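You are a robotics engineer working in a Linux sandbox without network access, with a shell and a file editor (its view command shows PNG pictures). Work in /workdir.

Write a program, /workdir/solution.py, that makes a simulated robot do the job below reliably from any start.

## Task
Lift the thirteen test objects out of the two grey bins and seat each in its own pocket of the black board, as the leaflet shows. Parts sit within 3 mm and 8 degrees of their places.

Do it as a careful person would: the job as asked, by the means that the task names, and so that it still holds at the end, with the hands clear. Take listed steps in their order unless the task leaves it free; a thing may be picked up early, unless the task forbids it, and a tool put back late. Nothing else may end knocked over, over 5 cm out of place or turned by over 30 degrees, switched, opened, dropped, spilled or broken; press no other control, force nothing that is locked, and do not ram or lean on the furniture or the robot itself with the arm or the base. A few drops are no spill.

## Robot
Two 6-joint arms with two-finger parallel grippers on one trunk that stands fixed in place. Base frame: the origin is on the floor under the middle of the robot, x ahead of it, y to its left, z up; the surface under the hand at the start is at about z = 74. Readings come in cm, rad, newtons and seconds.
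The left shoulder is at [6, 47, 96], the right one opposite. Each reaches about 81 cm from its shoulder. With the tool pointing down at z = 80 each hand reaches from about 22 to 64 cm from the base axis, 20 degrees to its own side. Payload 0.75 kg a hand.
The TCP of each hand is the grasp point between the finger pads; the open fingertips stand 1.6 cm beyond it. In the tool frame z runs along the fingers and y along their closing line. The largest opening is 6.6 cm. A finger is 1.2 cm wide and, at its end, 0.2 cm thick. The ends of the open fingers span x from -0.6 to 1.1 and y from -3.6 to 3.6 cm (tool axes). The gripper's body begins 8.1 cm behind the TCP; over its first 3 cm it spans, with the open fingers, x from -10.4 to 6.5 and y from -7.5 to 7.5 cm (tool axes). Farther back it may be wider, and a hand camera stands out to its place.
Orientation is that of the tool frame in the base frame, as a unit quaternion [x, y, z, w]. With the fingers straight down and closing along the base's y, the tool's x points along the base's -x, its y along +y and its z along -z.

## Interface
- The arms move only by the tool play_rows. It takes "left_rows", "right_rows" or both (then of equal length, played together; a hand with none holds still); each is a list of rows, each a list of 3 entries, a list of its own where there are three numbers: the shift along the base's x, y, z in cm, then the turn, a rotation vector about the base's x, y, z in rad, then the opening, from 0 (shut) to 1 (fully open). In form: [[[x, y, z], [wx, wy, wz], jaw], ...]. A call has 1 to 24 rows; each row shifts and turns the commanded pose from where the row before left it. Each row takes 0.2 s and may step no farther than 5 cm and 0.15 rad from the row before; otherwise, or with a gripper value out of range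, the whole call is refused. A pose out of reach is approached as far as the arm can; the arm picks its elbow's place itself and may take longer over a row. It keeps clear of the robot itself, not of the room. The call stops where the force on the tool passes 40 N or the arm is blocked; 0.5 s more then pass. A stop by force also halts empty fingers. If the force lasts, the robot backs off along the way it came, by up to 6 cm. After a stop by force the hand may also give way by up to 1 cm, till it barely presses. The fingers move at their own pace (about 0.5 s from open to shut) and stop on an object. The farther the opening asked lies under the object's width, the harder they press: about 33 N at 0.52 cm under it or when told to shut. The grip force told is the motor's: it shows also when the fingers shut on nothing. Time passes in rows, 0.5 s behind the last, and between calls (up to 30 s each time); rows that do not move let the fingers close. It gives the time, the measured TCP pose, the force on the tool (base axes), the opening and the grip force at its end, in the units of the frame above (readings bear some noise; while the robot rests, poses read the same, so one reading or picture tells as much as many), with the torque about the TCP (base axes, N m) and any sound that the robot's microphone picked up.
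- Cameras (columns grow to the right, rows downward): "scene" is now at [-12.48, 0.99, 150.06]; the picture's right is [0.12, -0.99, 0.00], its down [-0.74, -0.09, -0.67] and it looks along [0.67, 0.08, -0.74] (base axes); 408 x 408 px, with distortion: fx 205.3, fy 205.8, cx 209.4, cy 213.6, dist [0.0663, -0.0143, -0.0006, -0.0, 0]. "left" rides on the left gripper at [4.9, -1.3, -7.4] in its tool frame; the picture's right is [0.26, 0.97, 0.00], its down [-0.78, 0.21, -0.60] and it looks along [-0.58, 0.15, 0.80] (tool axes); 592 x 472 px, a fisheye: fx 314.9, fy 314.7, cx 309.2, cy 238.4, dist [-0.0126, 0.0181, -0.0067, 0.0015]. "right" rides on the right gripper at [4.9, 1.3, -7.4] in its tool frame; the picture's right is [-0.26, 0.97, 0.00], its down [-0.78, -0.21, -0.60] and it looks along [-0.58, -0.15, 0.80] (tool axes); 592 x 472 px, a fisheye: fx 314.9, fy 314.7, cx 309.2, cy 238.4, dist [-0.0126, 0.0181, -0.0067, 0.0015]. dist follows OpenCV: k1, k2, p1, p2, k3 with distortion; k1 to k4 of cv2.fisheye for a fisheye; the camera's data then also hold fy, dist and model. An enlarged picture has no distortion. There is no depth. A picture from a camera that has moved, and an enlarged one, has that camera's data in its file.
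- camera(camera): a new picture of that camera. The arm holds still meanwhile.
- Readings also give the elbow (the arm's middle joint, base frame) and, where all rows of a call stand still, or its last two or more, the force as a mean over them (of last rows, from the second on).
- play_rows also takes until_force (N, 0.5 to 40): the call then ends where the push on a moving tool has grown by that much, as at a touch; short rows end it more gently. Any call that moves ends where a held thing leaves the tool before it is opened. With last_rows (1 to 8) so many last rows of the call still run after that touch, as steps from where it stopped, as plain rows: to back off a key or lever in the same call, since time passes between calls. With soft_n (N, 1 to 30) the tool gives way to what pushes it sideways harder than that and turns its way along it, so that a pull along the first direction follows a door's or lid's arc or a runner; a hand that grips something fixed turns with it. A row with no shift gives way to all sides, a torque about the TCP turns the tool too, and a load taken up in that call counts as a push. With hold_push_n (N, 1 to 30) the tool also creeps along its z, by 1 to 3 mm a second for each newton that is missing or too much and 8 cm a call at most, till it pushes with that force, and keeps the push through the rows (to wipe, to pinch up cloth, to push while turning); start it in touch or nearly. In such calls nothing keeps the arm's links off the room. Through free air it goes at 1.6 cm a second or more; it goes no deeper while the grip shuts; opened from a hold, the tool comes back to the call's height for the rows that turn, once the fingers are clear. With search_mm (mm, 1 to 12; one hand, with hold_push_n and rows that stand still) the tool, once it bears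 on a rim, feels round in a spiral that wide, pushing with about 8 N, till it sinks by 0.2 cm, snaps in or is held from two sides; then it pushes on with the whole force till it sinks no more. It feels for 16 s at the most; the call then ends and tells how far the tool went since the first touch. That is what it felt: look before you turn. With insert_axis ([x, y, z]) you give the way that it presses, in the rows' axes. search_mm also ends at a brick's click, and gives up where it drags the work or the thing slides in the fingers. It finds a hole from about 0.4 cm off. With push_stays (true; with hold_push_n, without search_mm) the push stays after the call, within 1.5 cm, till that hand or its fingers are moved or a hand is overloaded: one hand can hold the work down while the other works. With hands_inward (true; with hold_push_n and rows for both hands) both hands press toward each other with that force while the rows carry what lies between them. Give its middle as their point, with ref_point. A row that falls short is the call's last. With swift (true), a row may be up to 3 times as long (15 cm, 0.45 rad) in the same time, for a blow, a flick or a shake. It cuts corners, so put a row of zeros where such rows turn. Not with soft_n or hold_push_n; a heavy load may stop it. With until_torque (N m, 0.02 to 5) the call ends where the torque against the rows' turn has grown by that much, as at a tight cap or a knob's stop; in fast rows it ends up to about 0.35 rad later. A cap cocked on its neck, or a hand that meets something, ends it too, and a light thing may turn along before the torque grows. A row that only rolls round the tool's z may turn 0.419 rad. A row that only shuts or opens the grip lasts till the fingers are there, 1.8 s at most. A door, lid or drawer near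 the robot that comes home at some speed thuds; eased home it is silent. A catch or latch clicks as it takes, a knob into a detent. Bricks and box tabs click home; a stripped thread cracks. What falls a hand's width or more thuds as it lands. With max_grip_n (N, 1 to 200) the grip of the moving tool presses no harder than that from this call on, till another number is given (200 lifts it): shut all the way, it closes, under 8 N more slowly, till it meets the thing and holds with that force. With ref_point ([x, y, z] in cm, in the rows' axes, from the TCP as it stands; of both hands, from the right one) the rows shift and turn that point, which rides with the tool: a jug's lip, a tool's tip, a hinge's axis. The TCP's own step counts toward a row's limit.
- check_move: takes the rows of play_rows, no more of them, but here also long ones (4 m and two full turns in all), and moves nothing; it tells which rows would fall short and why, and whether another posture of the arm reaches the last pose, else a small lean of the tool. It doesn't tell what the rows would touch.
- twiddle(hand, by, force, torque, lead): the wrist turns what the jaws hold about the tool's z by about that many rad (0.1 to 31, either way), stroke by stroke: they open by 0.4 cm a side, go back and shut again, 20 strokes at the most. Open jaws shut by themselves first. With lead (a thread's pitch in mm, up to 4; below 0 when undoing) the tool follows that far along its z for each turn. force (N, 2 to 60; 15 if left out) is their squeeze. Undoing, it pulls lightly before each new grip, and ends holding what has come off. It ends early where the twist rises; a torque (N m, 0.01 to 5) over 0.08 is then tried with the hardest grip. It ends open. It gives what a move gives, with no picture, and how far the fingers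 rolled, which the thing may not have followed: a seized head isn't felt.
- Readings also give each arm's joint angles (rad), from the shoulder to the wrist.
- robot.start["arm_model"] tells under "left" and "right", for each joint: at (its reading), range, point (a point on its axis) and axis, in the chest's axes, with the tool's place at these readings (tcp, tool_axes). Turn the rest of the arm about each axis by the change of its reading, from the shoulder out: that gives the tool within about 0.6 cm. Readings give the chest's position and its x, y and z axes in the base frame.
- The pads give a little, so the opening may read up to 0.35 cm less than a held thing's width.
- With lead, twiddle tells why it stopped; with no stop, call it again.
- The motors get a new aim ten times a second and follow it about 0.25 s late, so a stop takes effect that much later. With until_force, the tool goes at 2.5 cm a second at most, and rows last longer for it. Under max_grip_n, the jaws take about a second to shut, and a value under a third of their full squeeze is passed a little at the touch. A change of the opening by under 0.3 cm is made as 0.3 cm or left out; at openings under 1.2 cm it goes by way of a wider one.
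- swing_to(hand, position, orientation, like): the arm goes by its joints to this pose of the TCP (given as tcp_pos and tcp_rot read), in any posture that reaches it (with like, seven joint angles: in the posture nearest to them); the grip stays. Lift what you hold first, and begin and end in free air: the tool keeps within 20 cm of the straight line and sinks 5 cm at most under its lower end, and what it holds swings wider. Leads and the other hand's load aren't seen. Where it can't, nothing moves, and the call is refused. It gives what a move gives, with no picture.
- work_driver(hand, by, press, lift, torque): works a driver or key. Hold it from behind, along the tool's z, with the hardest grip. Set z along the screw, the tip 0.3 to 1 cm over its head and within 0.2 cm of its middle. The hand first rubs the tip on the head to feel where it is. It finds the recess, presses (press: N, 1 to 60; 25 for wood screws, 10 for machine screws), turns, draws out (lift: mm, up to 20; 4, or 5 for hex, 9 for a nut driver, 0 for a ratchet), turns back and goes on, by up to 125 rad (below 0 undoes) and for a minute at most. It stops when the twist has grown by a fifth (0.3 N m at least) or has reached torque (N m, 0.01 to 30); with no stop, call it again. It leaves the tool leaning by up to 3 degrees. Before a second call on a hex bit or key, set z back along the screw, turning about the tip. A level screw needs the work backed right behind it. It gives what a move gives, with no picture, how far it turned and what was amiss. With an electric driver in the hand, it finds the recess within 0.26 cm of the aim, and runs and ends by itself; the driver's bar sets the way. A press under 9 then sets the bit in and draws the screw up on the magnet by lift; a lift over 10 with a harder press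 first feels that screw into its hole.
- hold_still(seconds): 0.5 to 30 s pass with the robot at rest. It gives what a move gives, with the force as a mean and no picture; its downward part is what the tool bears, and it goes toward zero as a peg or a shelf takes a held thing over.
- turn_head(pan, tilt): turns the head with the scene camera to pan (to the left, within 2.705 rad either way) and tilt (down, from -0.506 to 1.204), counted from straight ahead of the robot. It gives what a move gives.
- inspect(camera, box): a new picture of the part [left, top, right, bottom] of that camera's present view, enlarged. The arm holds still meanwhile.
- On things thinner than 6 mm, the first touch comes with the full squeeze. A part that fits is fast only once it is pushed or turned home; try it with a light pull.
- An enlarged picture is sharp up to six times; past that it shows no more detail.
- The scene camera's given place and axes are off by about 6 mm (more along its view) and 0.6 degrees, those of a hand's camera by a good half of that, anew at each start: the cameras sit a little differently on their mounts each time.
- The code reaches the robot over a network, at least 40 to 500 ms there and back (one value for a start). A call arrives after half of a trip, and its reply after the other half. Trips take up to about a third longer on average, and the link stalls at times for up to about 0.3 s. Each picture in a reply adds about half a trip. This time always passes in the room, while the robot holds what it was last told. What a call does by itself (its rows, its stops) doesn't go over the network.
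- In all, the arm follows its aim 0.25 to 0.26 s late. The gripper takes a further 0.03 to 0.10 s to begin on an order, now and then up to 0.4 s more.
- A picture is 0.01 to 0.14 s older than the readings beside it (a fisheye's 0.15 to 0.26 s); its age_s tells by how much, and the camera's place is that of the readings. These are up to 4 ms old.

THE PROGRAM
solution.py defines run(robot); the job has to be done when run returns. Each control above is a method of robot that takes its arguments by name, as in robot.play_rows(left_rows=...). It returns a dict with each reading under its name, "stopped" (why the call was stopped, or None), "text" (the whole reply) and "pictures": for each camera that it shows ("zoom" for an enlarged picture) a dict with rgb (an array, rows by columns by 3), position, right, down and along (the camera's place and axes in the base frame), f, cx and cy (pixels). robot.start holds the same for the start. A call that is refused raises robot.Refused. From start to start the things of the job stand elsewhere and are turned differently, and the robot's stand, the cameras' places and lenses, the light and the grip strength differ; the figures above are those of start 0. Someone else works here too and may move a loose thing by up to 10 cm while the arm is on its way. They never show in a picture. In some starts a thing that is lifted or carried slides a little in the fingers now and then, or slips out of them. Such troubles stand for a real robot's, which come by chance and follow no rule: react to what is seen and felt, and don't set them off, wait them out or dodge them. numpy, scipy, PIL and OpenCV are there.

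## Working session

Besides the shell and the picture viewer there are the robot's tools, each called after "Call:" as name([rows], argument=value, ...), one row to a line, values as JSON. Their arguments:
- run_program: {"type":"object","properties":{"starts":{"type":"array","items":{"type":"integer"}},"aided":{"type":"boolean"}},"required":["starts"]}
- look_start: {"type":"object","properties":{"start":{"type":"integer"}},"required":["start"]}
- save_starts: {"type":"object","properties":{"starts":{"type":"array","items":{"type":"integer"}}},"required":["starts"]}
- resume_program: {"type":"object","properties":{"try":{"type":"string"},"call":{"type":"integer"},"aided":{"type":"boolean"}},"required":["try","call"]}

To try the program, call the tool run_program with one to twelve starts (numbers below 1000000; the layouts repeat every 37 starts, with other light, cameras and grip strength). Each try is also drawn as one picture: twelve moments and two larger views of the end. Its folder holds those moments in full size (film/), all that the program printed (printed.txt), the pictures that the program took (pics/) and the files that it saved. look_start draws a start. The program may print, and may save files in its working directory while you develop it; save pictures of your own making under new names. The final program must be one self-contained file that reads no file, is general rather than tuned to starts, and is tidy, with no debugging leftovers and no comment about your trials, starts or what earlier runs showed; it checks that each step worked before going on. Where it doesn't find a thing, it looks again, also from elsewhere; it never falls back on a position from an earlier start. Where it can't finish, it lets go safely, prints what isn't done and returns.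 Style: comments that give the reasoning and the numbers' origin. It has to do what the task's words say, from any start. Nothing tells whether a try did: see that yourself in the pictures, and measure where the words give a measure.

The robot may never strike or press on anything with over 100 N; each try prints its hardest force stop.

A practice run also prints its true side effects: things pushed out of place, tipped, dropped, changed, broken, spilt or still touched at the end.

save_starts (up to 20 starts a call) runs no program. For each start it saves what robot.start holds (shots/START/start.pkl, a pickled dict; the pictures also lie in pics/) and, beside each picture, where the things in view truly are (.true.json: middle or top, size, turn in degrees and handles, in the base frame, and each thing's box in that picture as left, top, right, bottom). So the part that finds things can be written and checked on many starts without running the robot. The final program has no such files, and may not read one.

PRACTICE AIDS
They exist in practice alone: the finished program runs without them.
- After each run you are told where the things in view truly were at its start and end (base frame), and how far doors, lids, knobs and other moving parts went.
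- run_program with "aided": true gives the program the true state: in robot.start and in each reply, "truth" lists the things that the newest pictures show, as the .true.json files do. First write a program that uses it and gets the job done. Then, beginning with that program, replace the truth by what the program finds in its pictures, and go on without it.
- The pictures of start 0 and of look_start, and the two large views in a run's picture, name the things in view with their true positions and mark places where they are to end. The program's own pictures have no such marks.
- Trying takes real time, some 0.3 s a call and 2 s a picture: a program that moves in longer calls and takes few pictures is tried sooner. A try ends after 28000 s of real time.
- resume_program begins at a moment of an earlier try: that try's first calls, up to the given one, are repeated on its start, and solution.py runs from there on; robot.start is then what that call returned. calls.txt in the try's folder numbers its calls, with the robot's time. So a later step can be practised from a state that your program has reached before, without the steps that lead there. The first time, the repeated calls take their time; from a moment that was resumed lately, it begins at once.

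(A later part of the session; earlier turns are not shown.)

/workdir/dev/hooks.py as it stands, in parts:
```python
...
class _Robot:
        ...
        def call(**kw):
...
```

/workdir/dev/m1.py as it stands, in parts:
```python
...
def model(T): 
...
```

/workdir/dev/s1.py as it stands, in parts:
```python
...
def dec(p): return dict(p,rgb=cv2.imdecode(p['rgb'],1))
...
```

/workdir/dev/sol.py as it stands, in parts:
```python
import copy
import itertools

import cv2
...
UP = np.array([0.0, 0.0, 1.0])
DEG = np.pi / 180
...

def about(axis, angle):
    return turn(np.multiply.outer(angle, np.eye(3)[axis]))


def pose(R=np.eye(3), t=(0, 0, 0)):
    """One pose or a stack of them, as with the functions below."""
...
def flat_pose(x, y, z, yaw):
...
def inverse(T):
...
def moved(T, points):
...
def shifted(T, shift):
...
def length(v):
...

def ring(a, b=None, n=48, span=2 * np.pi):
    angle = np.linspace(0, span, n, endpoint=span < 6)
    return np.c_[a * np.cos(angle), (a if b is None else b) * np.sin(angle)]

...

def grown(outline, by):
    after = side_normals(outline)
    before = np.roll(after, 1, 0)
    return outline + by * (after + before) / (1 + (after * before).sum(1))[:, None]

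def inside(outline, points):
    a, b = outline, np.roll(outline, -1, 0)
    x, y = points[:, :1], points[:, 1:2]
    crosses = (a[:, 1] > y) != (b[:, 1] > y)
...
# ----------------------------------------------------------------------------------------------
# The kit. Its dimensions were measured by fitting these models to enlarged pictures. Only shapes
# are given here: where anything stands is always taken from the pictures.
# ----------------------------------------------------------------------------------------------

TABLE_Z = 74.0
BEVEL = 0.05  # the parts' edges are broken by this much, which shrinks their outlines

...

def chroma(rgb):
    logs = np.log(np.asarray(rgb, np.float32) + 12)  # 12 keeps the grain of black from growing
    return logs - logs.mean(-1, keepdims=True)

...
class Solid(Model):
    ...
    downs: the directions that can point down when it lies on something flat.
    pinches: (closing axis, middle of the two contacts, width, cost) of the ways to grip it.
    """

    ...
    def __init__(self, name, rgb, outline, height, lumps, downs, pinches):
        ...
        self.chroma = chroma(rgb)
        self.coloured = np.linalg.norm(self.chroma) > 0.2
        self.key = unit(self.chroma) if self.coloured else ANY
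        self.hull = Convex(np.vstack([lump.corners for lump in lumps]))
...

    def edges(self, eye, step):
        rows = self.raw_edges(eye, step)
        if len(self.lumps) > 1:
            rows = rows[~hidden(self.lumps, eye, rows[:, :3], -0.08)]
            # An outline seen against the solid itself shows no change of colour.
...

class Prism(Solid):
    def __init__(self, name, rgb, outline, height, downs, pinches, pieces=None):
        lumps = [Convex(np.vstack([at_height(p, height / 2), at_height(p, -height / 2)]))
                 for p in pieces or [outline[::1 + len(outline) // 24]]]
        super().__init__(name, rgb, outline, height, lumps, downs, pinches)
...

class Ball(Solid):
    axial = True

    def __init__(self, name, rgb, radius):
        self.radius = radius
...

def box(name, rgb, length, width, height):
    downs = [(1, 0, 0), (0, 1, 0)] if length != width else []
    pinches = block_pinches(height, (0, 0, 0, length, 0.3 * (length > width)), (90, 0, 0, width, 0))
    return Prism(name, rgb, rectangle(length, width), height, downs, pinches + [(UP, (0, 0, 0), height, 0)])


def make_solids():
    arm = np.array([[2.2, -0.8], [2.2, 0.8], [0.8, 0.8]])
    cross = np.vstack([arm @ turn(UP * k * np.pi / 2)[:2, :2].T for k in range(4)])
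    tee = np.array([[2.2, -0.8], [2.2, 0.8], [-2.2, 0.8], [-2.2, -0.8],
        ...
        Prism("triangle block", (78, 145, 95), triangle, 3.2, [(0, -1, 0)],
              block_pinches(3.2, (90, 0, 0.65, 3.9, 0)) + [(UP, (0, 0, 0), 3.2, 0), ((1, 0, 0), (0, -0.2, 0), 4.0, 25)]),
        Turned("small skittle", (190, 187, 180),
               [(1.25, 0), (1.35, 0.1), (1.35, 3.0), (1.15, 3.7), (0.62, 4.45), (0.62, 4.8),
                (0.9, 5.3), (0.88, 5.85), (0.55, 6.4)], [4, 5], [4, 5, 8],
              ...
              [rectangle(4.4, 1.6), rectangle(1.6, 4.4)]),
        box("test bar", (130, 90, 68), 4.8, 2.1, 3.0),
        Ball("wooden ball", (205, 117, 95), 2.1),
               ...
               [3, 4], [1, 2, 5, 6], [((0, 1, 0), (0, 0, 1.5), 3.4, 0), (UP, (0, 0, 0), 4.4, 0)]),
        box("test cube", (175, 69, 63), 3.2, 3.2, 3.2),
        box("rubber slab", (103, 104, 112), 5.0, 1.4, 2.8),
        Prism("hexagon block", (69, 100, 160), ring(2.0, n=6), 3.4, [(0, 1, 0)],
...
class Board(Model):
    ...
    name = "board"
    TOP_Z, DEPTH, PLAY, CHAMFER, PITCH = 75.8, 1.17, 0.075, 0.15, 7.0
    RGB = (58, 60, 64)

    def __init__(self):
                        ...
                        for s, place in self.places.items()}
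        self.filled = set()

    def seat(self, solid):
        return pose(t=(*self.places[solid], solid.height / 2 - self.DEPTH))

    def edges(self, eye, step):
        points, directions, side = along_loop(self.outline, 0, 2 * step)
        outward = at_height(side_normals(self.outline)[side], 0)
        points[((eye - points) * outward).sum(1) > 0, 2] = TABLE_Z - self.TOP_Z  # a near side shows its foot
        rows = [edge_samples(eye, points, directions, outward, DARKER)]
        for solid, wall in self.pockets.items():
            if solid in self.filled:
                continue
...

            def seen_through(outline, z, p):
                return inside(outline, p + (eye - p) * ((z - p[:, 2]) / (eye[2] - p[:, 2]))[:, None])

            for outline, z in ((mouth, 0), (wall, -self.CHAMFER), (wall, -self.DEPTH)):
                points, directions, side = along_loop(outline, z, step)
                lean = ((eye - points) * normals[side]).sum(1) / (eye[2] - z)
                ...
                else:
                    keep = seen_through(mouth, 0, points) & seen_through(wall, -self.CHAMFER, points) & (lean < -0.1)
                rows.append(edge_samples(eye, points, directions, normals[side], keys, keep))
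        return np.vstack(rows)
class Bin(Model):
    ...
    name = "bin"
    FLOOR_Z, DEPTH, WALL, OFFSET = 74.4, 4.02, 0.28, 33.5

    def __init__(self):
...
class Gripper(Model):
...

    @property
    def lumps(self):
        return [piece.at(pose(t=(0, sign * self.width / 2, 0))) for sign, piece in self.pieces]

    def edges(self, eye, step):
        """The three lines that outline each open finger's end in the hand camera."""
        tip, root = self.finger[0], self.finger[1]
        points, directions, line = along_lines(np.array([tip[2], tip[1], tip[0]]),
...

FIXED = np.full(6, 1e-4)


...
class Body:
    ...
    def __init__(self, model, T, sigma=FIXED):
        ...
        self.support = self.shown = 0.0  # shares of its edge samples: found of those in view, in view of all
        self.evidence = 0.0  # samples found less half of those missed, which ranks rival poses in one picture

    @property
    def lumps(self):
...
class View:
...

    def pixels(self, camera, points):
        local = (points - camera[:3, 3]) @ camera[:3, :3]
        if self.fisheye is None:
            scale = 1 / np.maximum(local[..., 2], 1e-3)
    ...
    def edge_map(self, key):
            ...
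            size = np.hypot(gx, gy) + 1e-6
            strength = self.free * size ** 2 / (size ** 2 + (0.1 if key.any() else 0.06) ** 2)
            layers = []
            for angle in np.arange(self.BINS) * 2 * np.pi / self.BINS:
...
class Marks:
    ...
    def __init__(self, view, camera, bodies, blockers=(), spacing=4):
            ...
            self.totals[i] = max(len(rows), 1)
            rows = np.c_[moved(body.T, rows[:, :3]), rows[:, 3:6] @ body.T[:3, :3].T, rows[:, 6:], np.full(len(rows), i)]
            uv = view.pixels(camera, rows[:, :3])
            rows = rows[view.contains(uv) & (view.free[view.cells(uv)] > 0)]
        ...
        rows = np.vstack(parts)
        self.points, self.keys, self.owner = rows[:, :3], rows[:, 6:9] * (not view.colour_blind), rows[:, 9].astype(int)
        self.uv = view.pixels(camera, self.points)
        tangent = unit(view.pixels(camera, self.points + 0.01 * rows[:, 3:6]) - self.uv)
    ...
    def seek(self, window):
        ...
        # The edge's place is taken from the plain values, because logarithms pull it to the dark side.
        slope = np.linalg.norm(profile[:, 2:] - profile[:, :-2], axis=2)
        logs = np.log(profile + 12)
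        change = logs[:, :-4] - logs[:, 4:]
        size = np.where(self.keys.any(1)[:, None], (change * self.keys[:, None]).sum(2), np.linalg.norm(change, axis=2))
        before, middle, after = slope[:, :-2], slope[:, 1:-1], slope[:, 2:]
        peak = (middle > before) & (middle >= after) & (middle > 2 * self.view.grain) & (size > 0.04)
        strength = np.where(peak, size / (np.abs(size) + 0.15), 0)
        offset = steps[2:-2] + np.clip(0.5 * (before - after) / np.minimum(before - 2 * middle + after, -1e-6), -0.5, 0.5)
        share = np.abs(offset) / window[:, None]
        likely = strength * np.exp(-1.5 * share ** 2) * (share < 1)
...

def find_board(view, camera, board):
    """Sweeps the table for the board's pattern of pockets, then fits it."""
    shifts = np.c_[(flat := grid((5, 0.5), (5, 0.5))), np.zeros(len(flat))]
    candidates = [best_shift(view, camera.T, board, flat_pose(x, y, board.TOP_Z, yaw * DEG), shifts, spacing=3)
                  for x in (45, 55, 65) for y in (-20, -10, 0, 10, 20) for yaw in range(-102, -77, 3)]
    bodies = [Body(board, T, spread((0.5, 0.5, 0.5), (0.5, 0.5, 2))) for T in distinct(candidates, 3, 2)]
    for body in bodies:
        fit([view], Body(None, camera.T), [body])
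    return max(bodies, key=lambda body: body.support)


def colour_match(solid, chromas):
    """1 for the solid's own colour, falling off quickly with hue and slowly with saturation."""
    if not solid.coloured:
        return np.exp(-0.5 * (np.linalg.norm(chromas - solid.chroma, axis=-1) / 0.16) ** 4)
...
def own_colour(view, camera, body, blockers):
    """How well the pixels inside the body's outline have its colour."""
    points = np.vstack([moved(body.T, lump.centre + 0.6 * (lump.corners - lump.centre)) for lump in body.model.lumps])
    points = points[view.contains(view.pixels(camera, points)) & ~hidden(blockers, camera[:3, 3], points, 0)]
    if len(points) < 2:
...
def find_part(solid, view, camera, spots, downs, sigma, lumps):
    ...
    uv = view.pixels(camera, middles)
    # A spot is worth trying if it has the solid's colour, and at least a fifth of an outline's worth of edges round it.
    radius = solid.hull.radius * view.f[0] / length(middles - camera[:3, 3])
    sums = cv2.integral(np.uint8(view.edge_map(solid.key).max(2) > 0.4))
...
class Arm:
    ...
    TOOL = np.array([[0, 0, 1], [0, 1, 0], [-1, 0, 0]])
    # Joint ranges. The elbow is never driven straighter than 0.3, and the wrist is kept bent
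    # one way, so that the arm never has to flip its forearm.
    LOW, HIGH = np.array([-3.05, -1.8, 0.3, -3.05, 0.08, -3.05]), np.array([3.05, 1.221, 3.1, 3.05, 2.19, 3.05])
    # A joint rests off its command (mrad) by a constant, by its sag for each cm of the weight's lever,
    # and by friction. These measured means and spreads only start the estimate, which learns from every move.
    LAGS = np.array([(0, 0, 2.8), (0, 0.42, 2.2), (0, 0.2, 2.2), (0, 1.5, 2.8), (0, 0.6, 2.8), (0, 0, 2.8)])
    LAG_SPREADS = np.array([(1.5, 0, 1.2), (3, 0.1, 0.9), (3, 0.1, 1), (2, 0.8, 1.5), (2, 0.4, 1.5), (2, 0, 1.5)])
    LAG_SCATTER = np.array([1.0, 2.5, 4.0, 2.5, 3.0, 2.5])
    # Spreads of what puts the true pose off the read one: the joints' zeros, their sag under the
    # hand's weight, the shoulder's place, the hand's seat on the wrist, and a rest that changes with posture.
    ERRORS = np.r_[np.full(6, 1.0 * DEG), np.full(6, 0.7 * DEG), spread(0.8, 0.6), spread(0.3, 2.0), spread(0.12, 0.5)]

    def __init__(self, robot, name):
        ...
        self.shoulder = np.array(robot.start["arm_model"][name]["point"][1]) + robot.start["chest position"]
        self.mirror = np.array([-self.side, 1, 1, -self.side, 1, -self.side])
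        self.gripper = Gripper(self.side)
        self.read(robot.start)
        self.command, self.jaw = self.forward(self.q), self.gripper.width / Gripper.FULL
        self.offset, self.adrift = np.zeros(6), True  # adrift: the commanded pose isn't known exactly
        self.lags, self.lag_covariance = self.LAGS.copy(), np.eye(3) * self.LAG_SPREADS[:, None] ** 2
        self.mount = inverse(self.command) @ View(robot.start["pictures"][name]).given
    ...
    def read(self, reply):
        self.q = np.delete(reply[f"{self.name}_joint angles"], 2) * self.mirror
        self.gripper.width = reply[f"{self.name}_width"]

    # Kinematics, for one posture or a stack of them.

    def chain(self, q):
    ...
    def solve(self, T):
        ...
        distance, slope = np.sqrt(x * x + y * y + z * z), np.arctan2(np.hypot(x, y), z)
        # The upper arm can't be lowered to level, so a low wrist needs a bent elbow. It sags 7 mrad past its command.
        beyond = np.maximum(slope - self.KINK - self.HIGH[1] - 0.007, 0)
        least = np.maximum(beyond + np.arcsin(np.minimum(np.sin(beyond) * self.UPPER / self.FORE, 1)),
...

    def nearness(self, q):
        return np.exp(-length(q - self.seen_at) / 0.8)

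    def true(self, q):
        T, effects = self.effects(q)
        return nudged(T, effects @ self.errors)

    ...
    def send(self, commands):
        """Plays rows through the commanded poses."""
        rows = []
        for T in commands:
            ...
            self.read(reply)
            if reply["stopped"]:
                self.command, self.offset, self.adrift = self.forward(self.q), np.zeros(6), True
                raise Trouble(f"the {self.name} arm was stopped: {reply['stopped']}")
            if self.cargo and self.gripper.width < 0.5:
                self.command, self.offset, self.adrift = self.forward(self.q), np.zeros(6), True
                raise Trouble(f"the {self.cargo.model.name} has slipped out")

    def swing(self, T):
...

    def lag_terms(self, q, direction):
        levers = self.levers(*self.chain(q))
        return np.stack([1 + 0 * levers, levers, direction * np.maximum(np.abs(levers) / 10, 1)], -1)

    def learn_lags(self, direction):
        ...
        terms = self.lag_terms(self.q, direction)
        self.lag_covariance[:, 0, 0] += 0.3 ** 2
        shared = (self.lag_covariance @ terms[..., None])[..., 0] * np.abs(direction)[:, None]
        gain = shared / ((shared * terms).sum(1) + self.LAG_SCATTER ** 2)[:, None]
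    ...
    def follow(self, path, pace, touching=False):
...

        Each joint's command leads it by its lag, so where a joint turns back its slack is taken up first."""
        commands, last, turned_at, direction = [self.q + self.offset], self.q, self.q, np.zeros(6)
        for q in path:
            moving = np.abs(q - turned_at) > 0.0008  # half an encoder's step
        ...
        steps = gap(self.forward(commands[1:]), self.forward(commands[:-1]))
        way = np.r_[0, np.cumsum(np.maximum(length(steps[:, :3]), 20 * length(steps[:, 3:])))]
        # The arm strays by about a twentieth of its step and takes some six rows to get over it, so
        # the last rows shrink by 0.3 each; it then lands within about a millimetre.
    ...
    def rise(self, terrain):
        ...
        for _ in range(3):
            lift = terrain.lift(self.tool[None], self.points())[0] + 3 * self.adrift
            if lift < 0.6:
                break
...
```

```bash
cd /workdir && awk '/PICK hexagon/{f=1} f{print} /SEATED hexagon/{exit}' runs/022_start21/log.txt | grep -E "miss|dest|move" | tail -26 | cut -c1-150; echo; awk '/PICK wooden spool/{f=1} f{print} /SEATED wooden spool/{exit}' runs/022_start53/log.txt | grep -E "miss|dest|move" | tail -19 | cut -c1-150
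```

```text
[ 420  969.7]   move l by [-0.09  0.13 -0.83] err [-0.14 -0.05 -0.06 -0.01  0.24 -0.25] dq [-1 -1  2 -8 -2  7] F [3.5, -4.8, 3.0] w 3.36
[ 422  972.9]   move l by [ 0.16  0.05 -0.6 ] err [ 0.17  0.    0.07 -0.1   0.02 -0.11] dq [ 3  2 -6 -7  0 10] F [-9.4, 16.3, 3.9] w 3.36
[ 423  972.9]   miss 0.18 up 1.40 [ 0.15 -0.07  1.39 -0.26 -0.06 -0.15]
[ 424  975.9]   move l by [-0.15  0.06 -0.27] err [-0.05  0.13 -0.25  0.26  0.14 -0.07] dq [ 1  0  7  0 -2  1] F [-7.2, 13.4, 4.5] w 3.36
[ 425  975.9]   miss 0.17 up 0.89 [-0.06  0.15  0.88  0.22  0.18 -0.03]
[ 426  978.6]   move l by [ 0.06 -0.14  0.19] err [ 0.02 -0.03 -0.06 -0.07 -0.07 -0.26] dq [ 1  0  2 -1 -6  4] F [-6.3, 11.9, 2.9] w 3.36
[ 427  978.6]   miss 0.04 up 0.94 [-0.02 -0.02  0.94 -0.05 -0.01 -0.26]
[ 428  981.6]   move l by [ 0.02  0.01 -0.94] err [-0.   -0.3   0.76 -0.47 -0.36 -0.52] dq [ -1 -10  -2  -5  -2  11] F [-2.1, 1.0, 9.8] w 3.36
[ 429  981.6]   miss 0.29 up 0.81 [ 0.08 -0.24  0.79 -0.41 -0.42 -0.45]
[ 430  985.4]   move l by [-0.08  0.23  1.08] err [-0.18  0.06 -0.26  0.22  0.23 -0.42] dq [ 0 -2 11 -5 -6  8] F [8.2, -12.3, -9.2] w 3.36
[ 432  989.2]   move l by [ 0.19 -0.01 -0.46] err [-0.09 -0.14  0.13 -0.24 -0.05 -0.48] dq [ 0 -4  5 -5 -8  8] F [-9.9, 16.6, 4.1] w 3.36
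[ 433  989.2]   miss 0.22 up 1.24 [-0.13 -0.15  1.23 -0.15  0.06 -0.45]
[ 434  991.8]   move l by [ 0.12  0.14 -0.12] err [ 0.07 -0.05  0.1  -0.21 -0.12 -0.12] dq [ 1 -1  0  0 -4  2] F [-7.2, 12.5, 3.5] w 3.36
[ 435  991.8]   miss 0.06 up 1.16 [ 0.05 -0.02  1.16 -0.17 -0.03 -0.08]
[ 436  995.2]   move l by [-0.05  0.01 -1.16] err [ 0.07 -0.19  0.67 -0.44 -0.5  -0.3 ] dq [ -1 -10   2   3  -4   2] F [-8.2, 13.6, 8.9] w 3.36
[ 437  995.2]   miss 0.27 up 0.81 [ 0.15 -0.18  0.79 -0.59 -0.54 -0.26]
[ 438  999.0]   move l by [-0.15  0.16  1.09] err [ 0.12 -0.1   0.5  -0.13 -0.26 -0.12] dq [ 1 -4 -7 -2  5  7] F [-1.6, 2.0, -5.7] w 3.36
[ 440 1003.1]   move l by [-0.07  0.14 -1.1 ] err [-0.11 -0.14  0.06 -0.37 -0.22 -0.19] dq [ -2  -4   8   7 -11  -8] F [-1.5, 1.1, 4.4] w 3.36
[ 441 1003.1]   miss 0.18 up 1.32 [-0.09 -0.14  1.3  -0.45 -0.36 -0.12]
[ 442 1005.9]   move l by [ 0.09  0.12 -0.18] err [-0.14 -0.07 -0.14 -0.01  0.09  0.08] dq [-3  2  0  2  0 -6] F [-10.8, 19.5, 4.5] w 3.36
[ 443 1005.9]   miss 0.14 up 1.06 [-0.1  -0.09  1.05 -0.08  0.    0.02]
[ 444 1009.5]   move l by [0.1  0.09 0.02] err [ 0.12 -0.06  0.27 -0.01 -0.19  0.17] dq [  0   1 -10   2   8   0] F [14.4, -24.0, -9.3] w 3.36
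[ 445 1009.5]   miss 0.12 up 1.28 [ 0.1  -0.01  1.27  0.1  -0.15  0.2 ]
[ 446 1013.8]   move l by [-0.09  0.02 -1.26] err [-0.01  0.07 -0.06  0.15  0.    0.07] dq [ 0  0  2  2  1 -2] F [3.4, -5.3, 2.2] w 3.36
[ 447 1013.8]   miss 0.06 up -0.01 [ 0.02  0.06 -0.01  0.01 -0.13  0.04]
[ 449 1019.2]   move l by [-0.01 -0.    3.51] err [-0.01  0.15 -0.21  0.26  0.12 -0.2 ] dq [ 2 -1  8 -2 -4  5] F [10.2, -16.5, -7.4] w 4.46

[ 311  639.0]   move l by [-0.19 -0.13 -0.38] err [ 0.01 -0.03 -0.11  0.06  0.18 -0.08] dq [ 0  5 -7 -1  5  1] F [-2.2, 1.6, 3.2] w 3.24
[ 313  641.6]   move l by [-0.02  0.09 -0.69] err [-0.    0.13 -0.22 -0.26 -0.09  0.05] dq [  3  -2  13  -6 -14   6] F [5.5, -2.9, 2.1] w 3.24
[ 314  641.6]   miss 0.14 up 0.91 [-0.04  0.14  0.9  -0.09 -0.05  0.  ]
[ 315  643.8]   move l by [ 0.04 -0.14  0.22] err [-0.06  0.09 -0.1   0.15  0.04 -0.05] dq [ 0 -1  5  2 -2  1] F [-15.3, 10.7, 1.2] w 3.24
[ 316  643.8]   miss 0.15 up 1.02 [-0.03  0.14  1.01  0.18  0.03 -0.  ]
[ 317  645.8]   move l by [ 0.03 -0.13  0.05] err [-0.01 -0.1   0.04 -0.14 -0.22 -0.16] dq [-1 -2  3 -1 -6  3] F [-2.8, 2.2, 2.8] w 3.24
[ 318  645.8]   miss 0.14 up 1.09 [-0.06 -0.12  1.09 -0.07 -0.18  0.  ]
[ 319  648.0]   move l by [ 0.07  0.12 -0.01] err [-0.2  -0.07 -0.02  0.07  0.23 -0.21] dq [-2 -2  3 -2  3  2] F [-15.1, 9.5, 1.6] w 3.24
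[ 320  648.0]   miss 0.16 up 1.04 [-0.15 -0.04  1.04  0.04  0.15 -0.  ]
[ 321  650.9]   move l by [ 0.14  0.03 -1.04] err [ 0.14 -0.07  0.61 -0.2  -0.27 -0.03] dq [ 0 -8 -6  0  8  0] F [-12.6, 9.0, 10.0] w 3.24
[ 322  650.9]   miss 0.15 up 0.65 [ 0.12 -0.07  0.64 -0.08 -0.2   0.  ]
[ 323  654.4]   move l by [-0.11  0.08  1.23] err [ 0.04 -0.09 -0.01 -0.22 -0.05 -0.01] dq [ 0  1 -2 -4 -2  2] F [12.2, -8.4, -7.7] w 3.24
[ 325  657.9]   move l by [-0.05  0.06 -0.67] err [ 0.13  0.2  -0.05  0.2  -0.22 -0.03] dq [ 3  0  2  5 -3  2] F [-5.1, 3.2, 3.5] w 3.24
[ 326  657.9]   miss 0.17 up 1.29 [ 0.14  0.09  1.28  0.05 -0.28  0.  ]
[ 327  660.0]   move l by [-0.13 -0.08 -0.16] err [ 0.05 -0.    0.11  0.04 -0.25 -0.12] dq [ 0 -2  1  3 -2  1] F [2.9, -2.5, 3.5] w 3.24
[ 328  660.0]   miss 0.07 up 1.12 [ 0.03  0.05  1.11  0.27 -0.2  -0.  ]
[ 329  662.8]   move l by [-0.03 -0.05 -1.11] err [-0.02  0.01 -0.07 -0.19 -0.06 -0.05] dq [ 1 -1  6 -4 -7  4] F [4.7, -3.2, 2.7] w 3.24
[ 330  662.8]   miss 0.03 up -0.07 [-0.01  0.03 -0.07 -0.02  0.    0.  ]
[ 332  667.1]   move l by [0.02 0.03 3.48] err [ 0.06  0.03 -0.    0.01  0.11  0.08] dq [ 1  3 -6  0  4 -1] F [-0.8, -0.4, -6.3] w 4.33
```

```bash
cd /workdir/dev && cat s1.py | head -30; cat > b1.py <<'EOF'
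"""bins' support in the survey's zooms, and a sweep from a wrong guess"""
from s1 import *
import glob
for run in sorted(glob.glob('/workdir/runs/01[78]*')+glob.glob('/workdir/runs/02[02]*')):
    D=[d for d in pickle.load(open(f'{run}/data.pkl','rb')) if d['kind']=='search'][:2]
    out=''
    for k,d in enumerate(D):
        v=View(dec(d['pic'])); T=d['state']['bins'][k]
        b=Body(Bin(),T); fit([v],Body(None,d['camera']),[b],rounds=1)
        t0=time.time()
        G=shifted(T,np.array([2.7,-3.1,0]))
        sc,F=best_shift(v,d['camera'],Bin(),G,at_height(grid((5,0.2),(5,0.2)),0),spacing=3)
        rel=gap(inverse(d['state']['board'])@T,pose(t=((-33.5,33.5)[k],0,-1.4)))
        out+=f" | sup {b.support:.2f} shown {b.shown:.2f} sweep {sc:.2f} err {(F-T)[:2,3].round(2)} rel {rel[:2].round(2)} {np.degrees(rel[5]):.1f}"
    print(run[-7:],out)
EOF
python b1.py
```

```text
from vl import *
import sol
def dec(p): return dict(p,rgb=cv2.imdecode(p['rgb'],1))
class R: start=pickle.load(open('/workdir/shots/0/start.pkl','rb'))
def restore(st):
    job=Job(R); job.board=Body(Board(),st['board']); job.bins=[Body(Bin(),T) for T in st['bins']]
    job.parts={BY[n]:Body(BY[n],T,P) for n,(T,P) in st['parts'].items()}; job.seated=job.board.model.filled; job.seated|={BY[n] for n in st['seated']}
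    return job
if __name__=='__main__':
  ims=[]
  for run in ('009_start0','013_start0'):
    D=[d for d in pickle.load(open(f'/workdir/runs/{run}/data.pkl','rb')) if d['kind']=='search']
    d=D[1]; job=restore(d['state']); v=View(dec(d['pic'])); job.tint('scene',v,d['camera'])
    orig=sol.find_part; got={}
    def fp(s,*a):
        r=orig(s,*a); got[s]=r; return r
    sol.find_part=fp
    job.search(v,d['camera'],[s for s in SOLIDS if s not in job.parts],job.bins[1].T[:3,3],13); sol.find_part=orig
    for s,r in got.items():
        if not s.coloured: print(s.name,[(b.T[:2,3].round(1).tolist(),round(float(b.score),2),round(float(b.support),2),round(float(b.shown),2)) for b in sorted(r,key=lambda b:-b.score)[:3]])
    b=max(got[BY['rubber slab']],key=lambda b:b.score)
    ims+=[overlay(v,d['camera'],[],scale=2),overlay(v,d['camera'],job.bodies()+[b]*(BY['rubber slab'] not in job.parts))]
  save('a.png',[i[130:700] for i in ims],2)
start38  | sup 0.00 shown 0.00 sweep 0.00 err [ 2.7 -3.1] rel [-0.    0.01] -0.1 | sup 0.68 shown 0.97 sweep 0.57 err [-0.1  0.1] rel [-0.01 -0.  ] 0.0
start39  | sup 0.00 shown 0.00 sweep 0.00 err [ 2.7 -3.1] rel [-0.    0.04] -0.1 | sup 0.77 shown 0.93 sweep 0.58 err [-0.1  0.1] rel [0.01 0.02] 0.0
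start40  | sup 0.00 shown 0.00 sweep 0.00 err [ 2.7 -3.1] rel [-0.01  0.03] -0.1 | sup 0.86 shown 0.98 sweep 0.64 err [-0.1  0.1] rel [-0.    0.05] 0.0
start41  | sup 0.00 shown 0.00 sweep 0.00 err [ 2.7 -3.1] rel [0.01 0.01] -0.2 | sup 0.76 shown 0.97 sweep 0.61 err [-0.1  0.1] rel [-0.01  0.01] -0.0
start42  | sup 0.00 shown 0.00 sweep 0.00 err [ 2.7 -3.1] rel [0.01 0.01] -0.1 | sup 0.77 shown 1.00 sweep 0.59 err [-0.1  0.1] rel [-0.02  0.02] 0.0
start44  | sup 0.00 shown 0.00 sweep 0.00 err [ 2.7 -3.1] rel [0.   0.03] -0.1 | sup 0.86 shown 1.00 sweep 0.58 err [-0.1  0.1] rel [-0.01  0.02] 0.1
start45  | sup 0.00 shown 0.00 sweep 0.00 err [ 2.7 -3.1] rel [-0.    0.03] -0.1 | sup 0.72 shown 0.96 sweep 0.57 err [-0.1  0.1] rel [-0.01  0.02] 0.0
start46  | sup 0.00 shown 0.00 sweep 0.00 err [ 2.7 -3.1] rel [-0.    0.02] -0.2 | sup 0.69 shown 0.96 sweep 0.58 err [-0.1  0.1] rel [0.   0.02] 0.0
start48  | sup 0.00 shown 0.00 sweep 0.00 err [ 2.7 -3.1] rel [-0.    0.04] -0.2 | sup 0.85 shown 0.91 sweep 0.62 err [0.1 0.1] rel [0.01 0.03] 0.1
start12  | sup 0.00 shown 0.00 sweep 0.00 err [ 2.7 -3.1] rel [-0.01  0.04] -0.2 | sup 0.89 shown 0.98 sweep 0.64 err [-0.1  0.1] rel [-0.01  0.03] 0.0
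start13  | sup 0.00 shown 0.00 sweep 0.00 err [ 2.7 -3.1] rel [-0.    0.01] -0.1 | sup 0.81 shown 0.92 sweep 0.61 err [-0.1  0.1] rel [0.01 0.02] 0.1
start14  | sup 0.00 shown 0.00 sweep 0.00 err [ 2.7 -3.1] rel [ 0.01 -0.13] 0.1 | sup 0.83 shown 0.97 sweep 0.60 err [-0.3  0.1] rel [-0.01  0.16] -0.1
start15  | sup 0.00 shown 0.00 sweep 0.00 err [ 2.7 -3.1] rel [0.   0.02] -0.1 | sup 0.82 shown 1.00 sweep 0.60 err [-0.1  0.1] rel [-0.01  0.02] 0.0
start16  | sup 0.00 shown 0.00 sweep 0.00 err [ 2.7 -3.1] rel [-0.    0.04] -0.2 | sup 0.75 shown 1.00 sweep 0.61 err [-0.1  0.1] rel [0.   0.01] 0.0
start17  | sup 0.00 shown 0.00 sweep 0.00 err [ 2.7 -3.1] rel [-0.    0.01] -0.2 | sup 0.77 shown 0.96 sweep 0.61 err [-0.1  0.1] rel [-0.    0.02] -0.0
start18  | sup 0.00 shown 0.00 sweep 0.00 err [ 2.7 -3.1] rel [0.01 0.02] -0.1 | sup 0.92 shown 1.00 sweep 0.63 err [-0.1  0.1] rel [-0.01  0.03] 0.0
start19  | sup 0.00 shown 0.00 sweep 0.00 err [ 2.7 -3.1] rel [0.   0.02] -0.1 | sup 0.77 shown 0.95 sweep 0.55 err [-0.1  0.1] rel [-0.01  0.01] 0.1
start20  | sup 0.00 shown 0.00 sweep 0.00 err [ 2.7 -3.1] rel [-0.    0.02] -0.1 | sup 0.78 shown 0.91 sweep 0.61 err [-0.1  0.1] rel [0. 0.] -0.0
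start21  | sup 0.00 shown 0.00 sweep 0.00 err [ 2.7 -3.1] rel [-0.01  0.05] -0.1 | sup 0.76 shown 0.96 sweep 0.59 err [-0.1  0.1] rel [-0.    0.01] 0.0
start22  | sup 0.00 shown 0.00 sweep 0.00 err [ 2.7 -3.1] rel [-0.    0.02] -0.1 | sup 0.92 shown 0.93 sweep 0.63 err [-0.1  0.1] rel [0.   0.02] 0.0
start53  | sup 0.00 shown 0.00 sweep 0.00 err [ 2.7 -3.1] rel [-0.    0.03] -0.1 | sup 0.74 shown 0.96 sweep 0.58 err [-0.1  0.1] rel [-0.01  0.01] 0.0
```

```bash
cd /workdir && awk 'length>120{c++} END{print c}' dev/sol.py; awk 'length>125{c++} END{print c}' dev/sol.py; python -c "import pyflakes" 2>&1; python -c "import pycodestyle" 2>&1; python --version
```

```text
25
7
Traceback (most recent call last):
  File "<string>", line 1, in <module>
    import pyflakes
ModuleNotFoundError: No module named 'pyflakes'
Traceback (most recent call last):
  File "<string>", line 1, in <module>
    import pycodestyle
ModuleNotFoundError: No module named 'pycodestyle'
Python 3.13.15
```

```bash
cd /workdir && ls runs/022_start18 | grep -v look; ls runs/022_start18/pics | head -16; cat runs/022_start18/pics/$(ls runs/022_start18/pics | grep json | sed -n 5p); head -12 runs/022_start18/calls.txt | cut -c1-200; du -sh runs; df -h /workdir | tail -1; cat dev/vl.py | head -30
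```

```text
cal_left.jpg
cal_right.jpg
calls.txt
data.pkl
film
film.png
log.txt
pics
printed.txt
solution.py
000_left.json
000_left.png
000_right.json
000_right.png
000_scene.json
000_scene.png
005_scene.json
005_scene.png
006_zoom.json
006_zoom.png
007_zoom.json
007_zoom.png
008_zoom.json
008_zoom.png
009_zoom.json
009_zoom.png
{"position": [-12.49, -0.01, 149.95], "right": [-0.0008, -1.0, 0.0], "down": [-0.7508, 0.0006, -0.6605], "along": [0.6605, -0.0005, -0.7508], "f": 542.0, "cx": 205.3, "cy": 215.6, "age_s": 0.083}1 2.0 s swing_to
2 4.3 s swing_to
3 5.6 s turn_head
4 5.8 s camera
5 6.0 s inspect
6 8.6 s inspect
7 8.8 s inspect
8 9.1 s inspect
9 14.1 s camera
10 19.8 s play_rows
11 21.7 s play_rows
12 21.9 s camera
3.9G	runs
/dev/vda        252G  5.4G   76G   7% /
import pickle,time,sys
from sol import *
np.set_printoptions(linewidth=200,suppress=True,precision=3)
def load(run): return pickle.load(open(f'/workdir/runs/{run}/log.pkl','rb'))
def vw(r): return View(list(r['pictures'].values())[0])
def overlay(view,cam,bodies,blockers=(),scale=2,gamma=0.7,spacing=4):
    im=cv2.resize((255*(view.rgb/255.)**gamma).astype(np.uint8),None,fx=scale,fy=scale,interpolation=cv2.INTER_CUBIC)
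    m=Marks(view,cam,bodies,[l.at(cam) for l in blockers],spacing)
    if len(m.uv)<3: return im
    noise=np.hypot(0.4,0.02*m.gain); off,st=m.seek(4*noise); good=(st>0)&(np.abs(off)<2*noise)
    for (u,v),g in zip((m.uv+0.5)*scale,good):
        u,v=int(u),int(v); im[max(v-1,0):v+1,max(u-1,0):u+1]=(0,255,0) if g else (255,0,0)
    return im
def save(name,ims,cols):
    h=max(i.shape[0] for i in ims); w=max(i.shape[1] for i in ims)
    ims=[np.pad(i,((0,h-i.shape[0]),(0,w-i.shape[1]),(0,0))) for i in ims]
    while len(ims)%cols: ims.append(np.zeros_like(ims[0]))
    cv2.imwrite('/workdir/dev/'+name,np.vstack([np.hstack(ims[i:i+cols]) for i in range(0,len(ims),cols)])[:,:,::-1])
BY={s.name:s for s in SOLIDS}
def truth_pose(t):
    s=BY[t['name']]; T=flat_pose(*t['centre'],t['yaw']*DEG); c=(s.outline.max(0)+s.outline.min(0))/2
    return T@pose(t=(-c[0],-c[1],0))
```

```bash
cd /workdir && cp dev/sol.py dev/sol_022.py && python - <<'PY'
def patch(path, pairs):
    s = open(path).read()
    for old, new in pairs:
        assert s.count(old) == 1, (path, s.count(old), old)
        s = s.replace(old, new)
    open(path, 'w').write(s)

patch('src/p1_geometry.py', [
("import copy\nimport itertools\n", '''"""Seats the thirteen test objects in the pockets of the black board, row by row as the leaflet shows.

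A hand can be a centimetre and several degrees from where it is read, and a pocket leaves under a
millimetre of play, so all is done by sight. The scene camera finds the board, the bins and the parts.
After each move near a part or a pocket, the hand's own camera tells where the hand truly is and how
the part lies in the fingers, and the next move is worked out from that. A part counts as seated only
once a picture shows it so; whatever has been moved, has slid or has slipped out is sought and taken anew.
"""

import copy
import itertools
'''),
('def about(axis, angle):\n', 'def about(axis, angle):\n    """The turn about x, y or z, given as 0, 1 or 2."""\n'),
('def ring(a, b=None, n=48, span=2 * np.pi):\n', 'def ring(a, b=None, n=48, span=2 * np.pi):\n    """n points round a circle, or an ellipse with the half axes a and b, or an arc of one."""\n'),
('def grown(outline, by):\n', 'def grown(outline, by):\n    """The outline with each of its sides moved outward."""\n'),
('def inside(outline, points):\n', 'def inside(outline, points):\n    """Which points lie within an outline: a ray from them crosses it an odd number of times."""\n'),
])

patch('src/p2_models.py', [
("""# The kit. Its dimensions were measured by fitting these models to enlarged pictures. Only shapes
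# are given here: where anything stands is always taken from the pictures.
""", """# The kit. Its dimensions and colours are measured from enlarged pictures, by fitting these models.
# Only shapes are given here: where anything stands is always taken from the present pictures.
"""),
("TABLE_Z = 74.0\n", "TABLE_Z = 74.0  # from the task's description\n"),
("def chroma(rgb):\n", 'def chroma(rgb):\n    """A colour without its brightness."""\n'),
("""    pinches: (closing axis, middle of the two contacts, width, cost) of the ways to grip it.
""", """    pinches: (closing axis, middle of the two contacts, width, cost) of the ways to grip it. Parallel
    flats cost nothing; the cost grows with how easily the solid could twist or slip from the pinch.
"""),
("        self.coloured = np.linalg.norm(self.chroma) > 0.2\n", "        self.coloured = np.linalg.norm(self.chroma) > 0.2  # the grey and white parts have under 0.1\n"),
("    def edges(self, eye, step):\n        rows = self.raw_edges(eye, step)\n", '    def edges(self, eye, step):\n        """Samples `step` apart of the edges that show from `eye`, less those that the solid itself hides."""\n        rows = self.raw_edges(eye, step)\n'),
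("class Prism(Solid):\n", 'class Prism(Solid):\n    """An outline drawn up to a height; one that isn\'t convex comes with its convex pieces."""\n\n'),
("class Ball(Solid):\n", 'class Ball(Solid):\n    """Any turn of a ball is its twin, so its one pinch serves from every side."""\n\n'),
('''def box(name, rgb, length, width, height):
    downs = [(1, 0, 0), (0, 1, 0)] if length != width else []
    pinches = block_pinches(height, (0, 0, 0, length, 0.3 * (length > width)), (90, 0, 0, width, 0))
    return Prism(name, rgb, rectangle(length, width), height, downs, pinches + [(UP, (0, 0, 0), height, 0)])
''', '''def cuboid(name, rgb, width, depth, height):
    downs = [(1, 0, 0), (0, 1, 0)] if width != depth else []
    pinches = block_pinches(height, (0, 0, 0, width, 0.3 * (width > depth)), (90, 0, 0, depth, 0))
    return Prism(name, rgb, rectangle(width, depth), height, downs, pinches + [(UP, (0, 0, 0), height, 0)])
'''),
('        box("test bar"', '        cuboid("test bar"'),
('        box("test cube"', '        cuboid("test cube"'),
('        box("rubber slab"', '        cuboid("rubber slab"'),
('''    arm = np.array([[2.2, -0.8], [2.2, 0.8], [0.8, 0.8]])
    cross = np.vstack([arm @ turn''', '''    quarter = np.array([[2.2, -0.8], [2.2, 0.8], [0.8, 0.8]])
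    cross = np.vstack([quarter @ turn'''),
('''              block_pinches(3.2, (90, 0, 0.65, 3.9, 0)) + [(UP, (0, 0, 0), 3.2, 0), ((1, 0, 0), (0, -0.2, 0), 4.0, 25)]),
''', '''              block_pinches(3.2, (90, 0, 0.65, 3.9, 0))
              + [(UP, (0, 0, 0), 3.2, 0), ((1, 0, 0), (0, -0.2, 0), 4.0, 25)]),
'''),
('''    TOP_Z, DEPTH, PLAY, CHAMFER, PITCH = 75.8, 1.17, 0.075, 0.15, 7.0
    RGB = (58, 60, 64)
''', '''    TOP_Z = TABLE_Z + 1.8
    DEPTH, PLAY, CHAMFER, PITCH = 1.17, 0.075, 0.15, 7.0  # of the pockets
'''),
("        self.filled = set()\n", "        self.filled = set()  # the solids whose pockets no longer show\n"),
("    def seat(self, solid):\n        return pose(t=(*self.places[solid], solid.height / 2 - self.DEPTH))\n\n    def edges(self, eye, step):\n",
 "    def seat(self, solid):\n        return pose(t=(*self.places[solid], solid.height / 2 - self.DEPTH))\n\n    def edges(self, eye, step):\n        \"\"\"The board's outline and its empty pockets, whose floors have their parts' colours.\"\"\"\n\n        def seen_through(opening, z, p):\n            return inside(opening, p + (eye - p) * ((z - p[:, 2]) / (eye[2] - p[:, 2]))[:, None])\n\n"),
('''
            def seen_through(outline, z, p):
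                return inside(outline, p + (eye - p) * ((z - p[:, 2]) / (eye[2] - p[:, 2]))[:, None])

''', ''),
('''                    keep = seen_through(mouth, 0, points) & seen_through(wall, -self.CHAMFER, points) & (lean < -0.1)
''', '''                    keep = seen_through(mouth, 0, points) & seen_through(wall, -self.CHAMFER, points) & (lean < -0.1)
'''),
("    FLOOR_Z, DEPTH, WALL, OFFSET = 74.4, 4.02, 0.28, 33.5\n", "    FLOOR_Z, DEPTH, WALL = TABLE_Z + 0.4, 4.02, 0.28\n    OFFSET = 33.5  # from the board's middle to that of a bin which stands 2 cm beside it\n"),
])

patch('src/p3_vision.py', [
("FIXED = np.full(6, 1e-4)\n", "FIXED = np.full(6, 1e-4)  # the spread of a pose that a fit is to leave alone\n"),
("        self.evidence = 0.0  # samples found less half of those missed, which ranks rival poses in one picture\n",
 "        self.evidence = 0.0  # samples found less half of those missed, which ranks rival poses in one picture\n        self.score = 0.0  # of a find in a search: its support, marked down where it is hidden or off colour\n"),
("    def pixels(self, camera, points):\n", '    def pixels(self, camera, points):\n        """Where points show; a hand camera\'s lens follows OpenCV\'s fisheye model."""\n'),
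("            strength = self.free * size ** 2 / (size ** 2 + (0.1 if key.any() else 0.06) ** 2)\n",
 "            # Strength levels off at a change of 6 to 10 per cent, so that no bright edge outvotes many faint ones.\n            strength = self.free * size ** 2 / (size ** 2 + (0.1 if key.any() else 0.06) ** 2)\n"),
("""            rows = np.c_[moved(body.T, rows[:, :3]), rows[:, 3:6] @ body.T[:3, :3].T, rows[:, 6:], np.full(len(rows), i)]
""", """            rows = np.c_[moved(body.T, rows[:, :3]), rows[:, 3:6] @ body.T[:3, :3].T, rows[:, 6:], [i] * len(rows)]
"""),
("""        self.points, self.keys, self.owner = rows[:, :3], rows[:, 6:9] * (not view.colour_blind), rows[:, 9].astype(int)
""", """        self.points, self.keys, self.owner = rows[:, :3], rows[:, 6:9] * (not view.colour_blind), rows[:, 9].astype(int)
"""),
("""        size = np.where(self.keys.any(1)[:, None], (change * self.keys[:, None]).sum(2), np.linalg.norm(change, axis=2))
""", """        size = np.where(self.keys.any(1)[:, None], (change * self.keys[:, None]).sum(2), length(change))
"""),
("""        slope = np.linalg.norm(profile[:, 2:] - profile[:, :-2], axis=2)
""", """        slope = length(profile[:, 2:] - profile[:, :-2])
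"""),
("""        peak = (middle > before)""", """        # An edge is a peak of the slope at twice the grain, with a change of at least 4 per cent.
        peak = (middle > before)"""),
("""        offset = steps[2:-2] + np.clip(0.5 * (before - after) / np.minimum(before - 2 * middle + after, -1e-6), -0.5, 0.5)
""", """        bend = np.minimum(before - 2 * middle + after, -1e-6)
        offset = steps[2:-2] + np.clip(0.5 * (before - after) / bend, -0.5, 0.5)  # the top of a parabola
"""),
("""    Blockers are lumps in the camera's frame.\"\"\"""", """    Blockers are lumps in the camera's frame. Returns the share of the samples that found their edge.\"\"\""""),
('''def find_board(view, camera, board):
    """Sweeps the table for the board's pattern of pockets, then fits it."""
    shifts = np.c_[(flat := grid((5, 0.5), (5, 0.5))), np.zeros(len(flat))]
    candidates = [best_shift(view, camera.T, board, flat_pose(x, y, board.TOP_Z, yaw * DEG), shifts, spacing=3)
''', '''def find_board(view, camera, board):
    """Sweeps all of the table that both arms reach for the pockets of a board that faces them, then fits it."""
    shifts = at_height(grid((5, 0.5), (5, 0.5)), 0)
    candidates = [best_shift(view, camera, board, flat_pose(x, y, board.TOP_Z, yaw * DEG), shifts, spacing=3)
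'''),
('''        fit([view], Body(None, camera.T), [body])
    return max(bodies, key=lambda body: body.support)
''', '''        fit([view], Body(None, camera), [body])
    return max(bodies, key=lambda body: body.support)


def find_bin(view, camera, near):
    """Sweeps the table round the pose `near` for a bin's rim."""
    shifts = at_height(grid((6, 0.2), (6, 0.2)), 0)
    return distinct([best_shift(view, camera, Bin(), near @ flat_pose(0, 0, 0, yaw * DEG), shifts, spacing=3)
                     for yaw in range(-10, 11, 2)], 1, 0)[0]
'''),
('''    """1 for the solid's own colour, falling off quickly with hue and slowly with saturation."""
''', '''    """1 for the solid's own colour, falling off quickly with hue and slowly with saturation, which light changes."""
'''),
('''    points = np.vstack([moved(body.T, lump.centre + 0.6 * (lump.corners - lump.centre)) for lump in body.model.lumps])
''', '''    points = np.vstack([moved(body.T, lump.centre + 0.6 * (lump.corners - lump.centre)) for lump in body.model.lumps])
'''),
("""    # A spot is worth trying if it has the solid's colour, and at least a fifth of an outline's worth of edges round it.
""", """    # A spot is worth trying if it has the solid's colour, and a fifth of an outline's worth of edges round it.
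"""),
])

patch('src/p4_arm.py', [
("""    # Joint ranges. The elbow is never driven straighter than 0.3, and the wrist is kept bent
    # one way, so that the arm never has to flip its forearm.
""", """    # Joint ranges, just within those of the arm model. The elbow is never driven straighter than 0.3,
    # and the wrist is kept bent one way, so that the arm never has to flip its forearm.
"""),
("""    # A joint rests off its command (mrad) by a constant, by its sag for each cm of the weight's lever,
    # and by friction. These measured means and spreads only start the estimate, which learns from every move.
""", """    # A joint rests off its command (mrad) by a constant, by its sag for each cm of the weight's lever, and by
    # friction. These are measured as commands less readings, and only seed an estimate that learns from every move.
"""),
("""    # Spreads of what puts the true pose off the read one: the joints' zeros, their sag under the
    # hand's weight, the shoulder's place, the hand's seat on the wrist, and a rest that changes with posture.
    ERRORS = np.r_[np.full(6, 1.0 * DEG), np.full(6, 0.7 * DEG), spread(0.8, 0.6), spread(0.3, 2.0), spread(0.12, 0.5)]
""", """    # Spreads of what puts the true pose off the read one: the joints' zeros, their sag under the hand's weight,
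    # the shoulder's place, the hand's seat on the wrist, and a rest that changes with posture. Together they
    # make the "some millimetres and 2 to 6 degrees" of the robot's description.
    ERRORS = np.r_[np.full(6, 1.0 * DEG), np.full(6, 0.7 * DEG), spread(0.8, 0.6), spread(0.3, 2.0), spread(0.12, 0.5)]
"""),
("        self.mirror = np.array([-self.side, 1, 1, -self.side, 1, -self.side])\n", "        self.mirror = np.array([-self.side, 1, 1, -self.side, 1, -self.side])  # the left joints count the other way\n"),
("        self.offset, self.adrift = np.zeros(6), True  # adrift: the commanded pose isn't known exactly\n",
 "        self.offset = np.zeros(6)  # the joints as commanded, less as read\n        self.adrift = True  # the commanded pose isn't known exactly\n"),
('''        self.q = np.delete(reply[f"{self.name}_joint angles"], 2) * self.mirror
''', '''        self.q = np.delete(reply[f"{self.name}_joint angles"], 2) * self.mirror  # the third reading is no joint
'''),
("""        # The upper arm can't be lowered to level, so a low wrist needs a bent elbow. It sags 7 mrad past its command.
""", """        # The upper arm, which sags 7 mrad past its command, can't be lowered to level: a low wrist needs a bent elbow.
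"""),
("    def nearness(self, q):\n", '    def nearness(self, q):\n        """How much of the posture\'s own error still holds at q; it fades over 0.8 rad from the last look."""\n'),
("    def true(self, q):\n", '    def true(self, q):\n        """The best estimate of the hand\'s true pose at the readings q."""\n'),
('''        """Plays rows through the commanded poses."""
''', '''        """Plays rows through the commanded poses, within the limits of 5 cm and 0.15 rad a row and 24 rows a call."""
'''),
('''            if reply["stopped"]:
                self.command, self.offset, self.adrift = self.forward(self.q), np.zeros(6), True
                raise Trouble(f"the {self.name} arm was stopped: {reply['stopped']}")
            if self.cargo and self.gripper.width < 0.5:
                self.command, self.offset, self.adrift = self.forward(self.q), np.zeros(6), True
                raise Trouble(f"the {self.cargo.model.name} has slipped out")
''', '''            if reply["stopped"] or self.cargo and self.empty:
                self.command, self.offset, self.adrift = self.forward(self.q), np.zeros(6), True
                raise Trouble(f"the {self.name} arm was stopped: {reply['stopped'] or 'its part has slipped out'}")
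'''),
('''    # Kinematics, for one posture or a stack of them.
''', '''    @property
    def empty(self):
        """Whether the fingers have shut on nothing: no part is thinner than 1.4 cm."""
        return self.gripper.width < 0.5

    # Kinematics, for one posture or a stack of them.
'''),
("    def lag_terms(self, q, direction):\n", '    def lag_terms(self, q, direction):\n        """What the three lags of each joint are multiplied by; friction grows with the load on the joint."""\n'),
("        self.lag_covariance[:, 0, 0] += 0.3 ** 2\n", "        self.lag_covariance[:, 0, 0] += 0.3 ** 2  # the constant may drift\n"),
('''        Each joint's command leads it by its lag, so where a joint turns back its slack is taken up first."""
''', '''        Each joint's command leads it by its lag, so where a joint turns back its slack is taken up first.
        A move that may end `touching` something tells nothing of the lags."""
'''),
("""        way = np.r_[0, np.cumsum(np.maximum(length(steps[:, :3]), 20 * length(steps[:, 3:])))]
""", """        way = np.r_[0, np.cumsum(np.maximum(length(steps[:, :3]), self.HAND * length(steps[:, 3:])))]
"""),
("""            lift = terrain.lift(self.tool[None], self.points())[0] + 3 * self.adrift
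""", """            lift = terrain.lift(self.tool[None], self.points())[0] + 3 * self.adrift  # swing_to needs free air
"""),
])
PY
./build.sh; awk 'length>120{print FILENAME": "FNR": "length}' src/p[1-4]*.py
```

```text
(no output)
```

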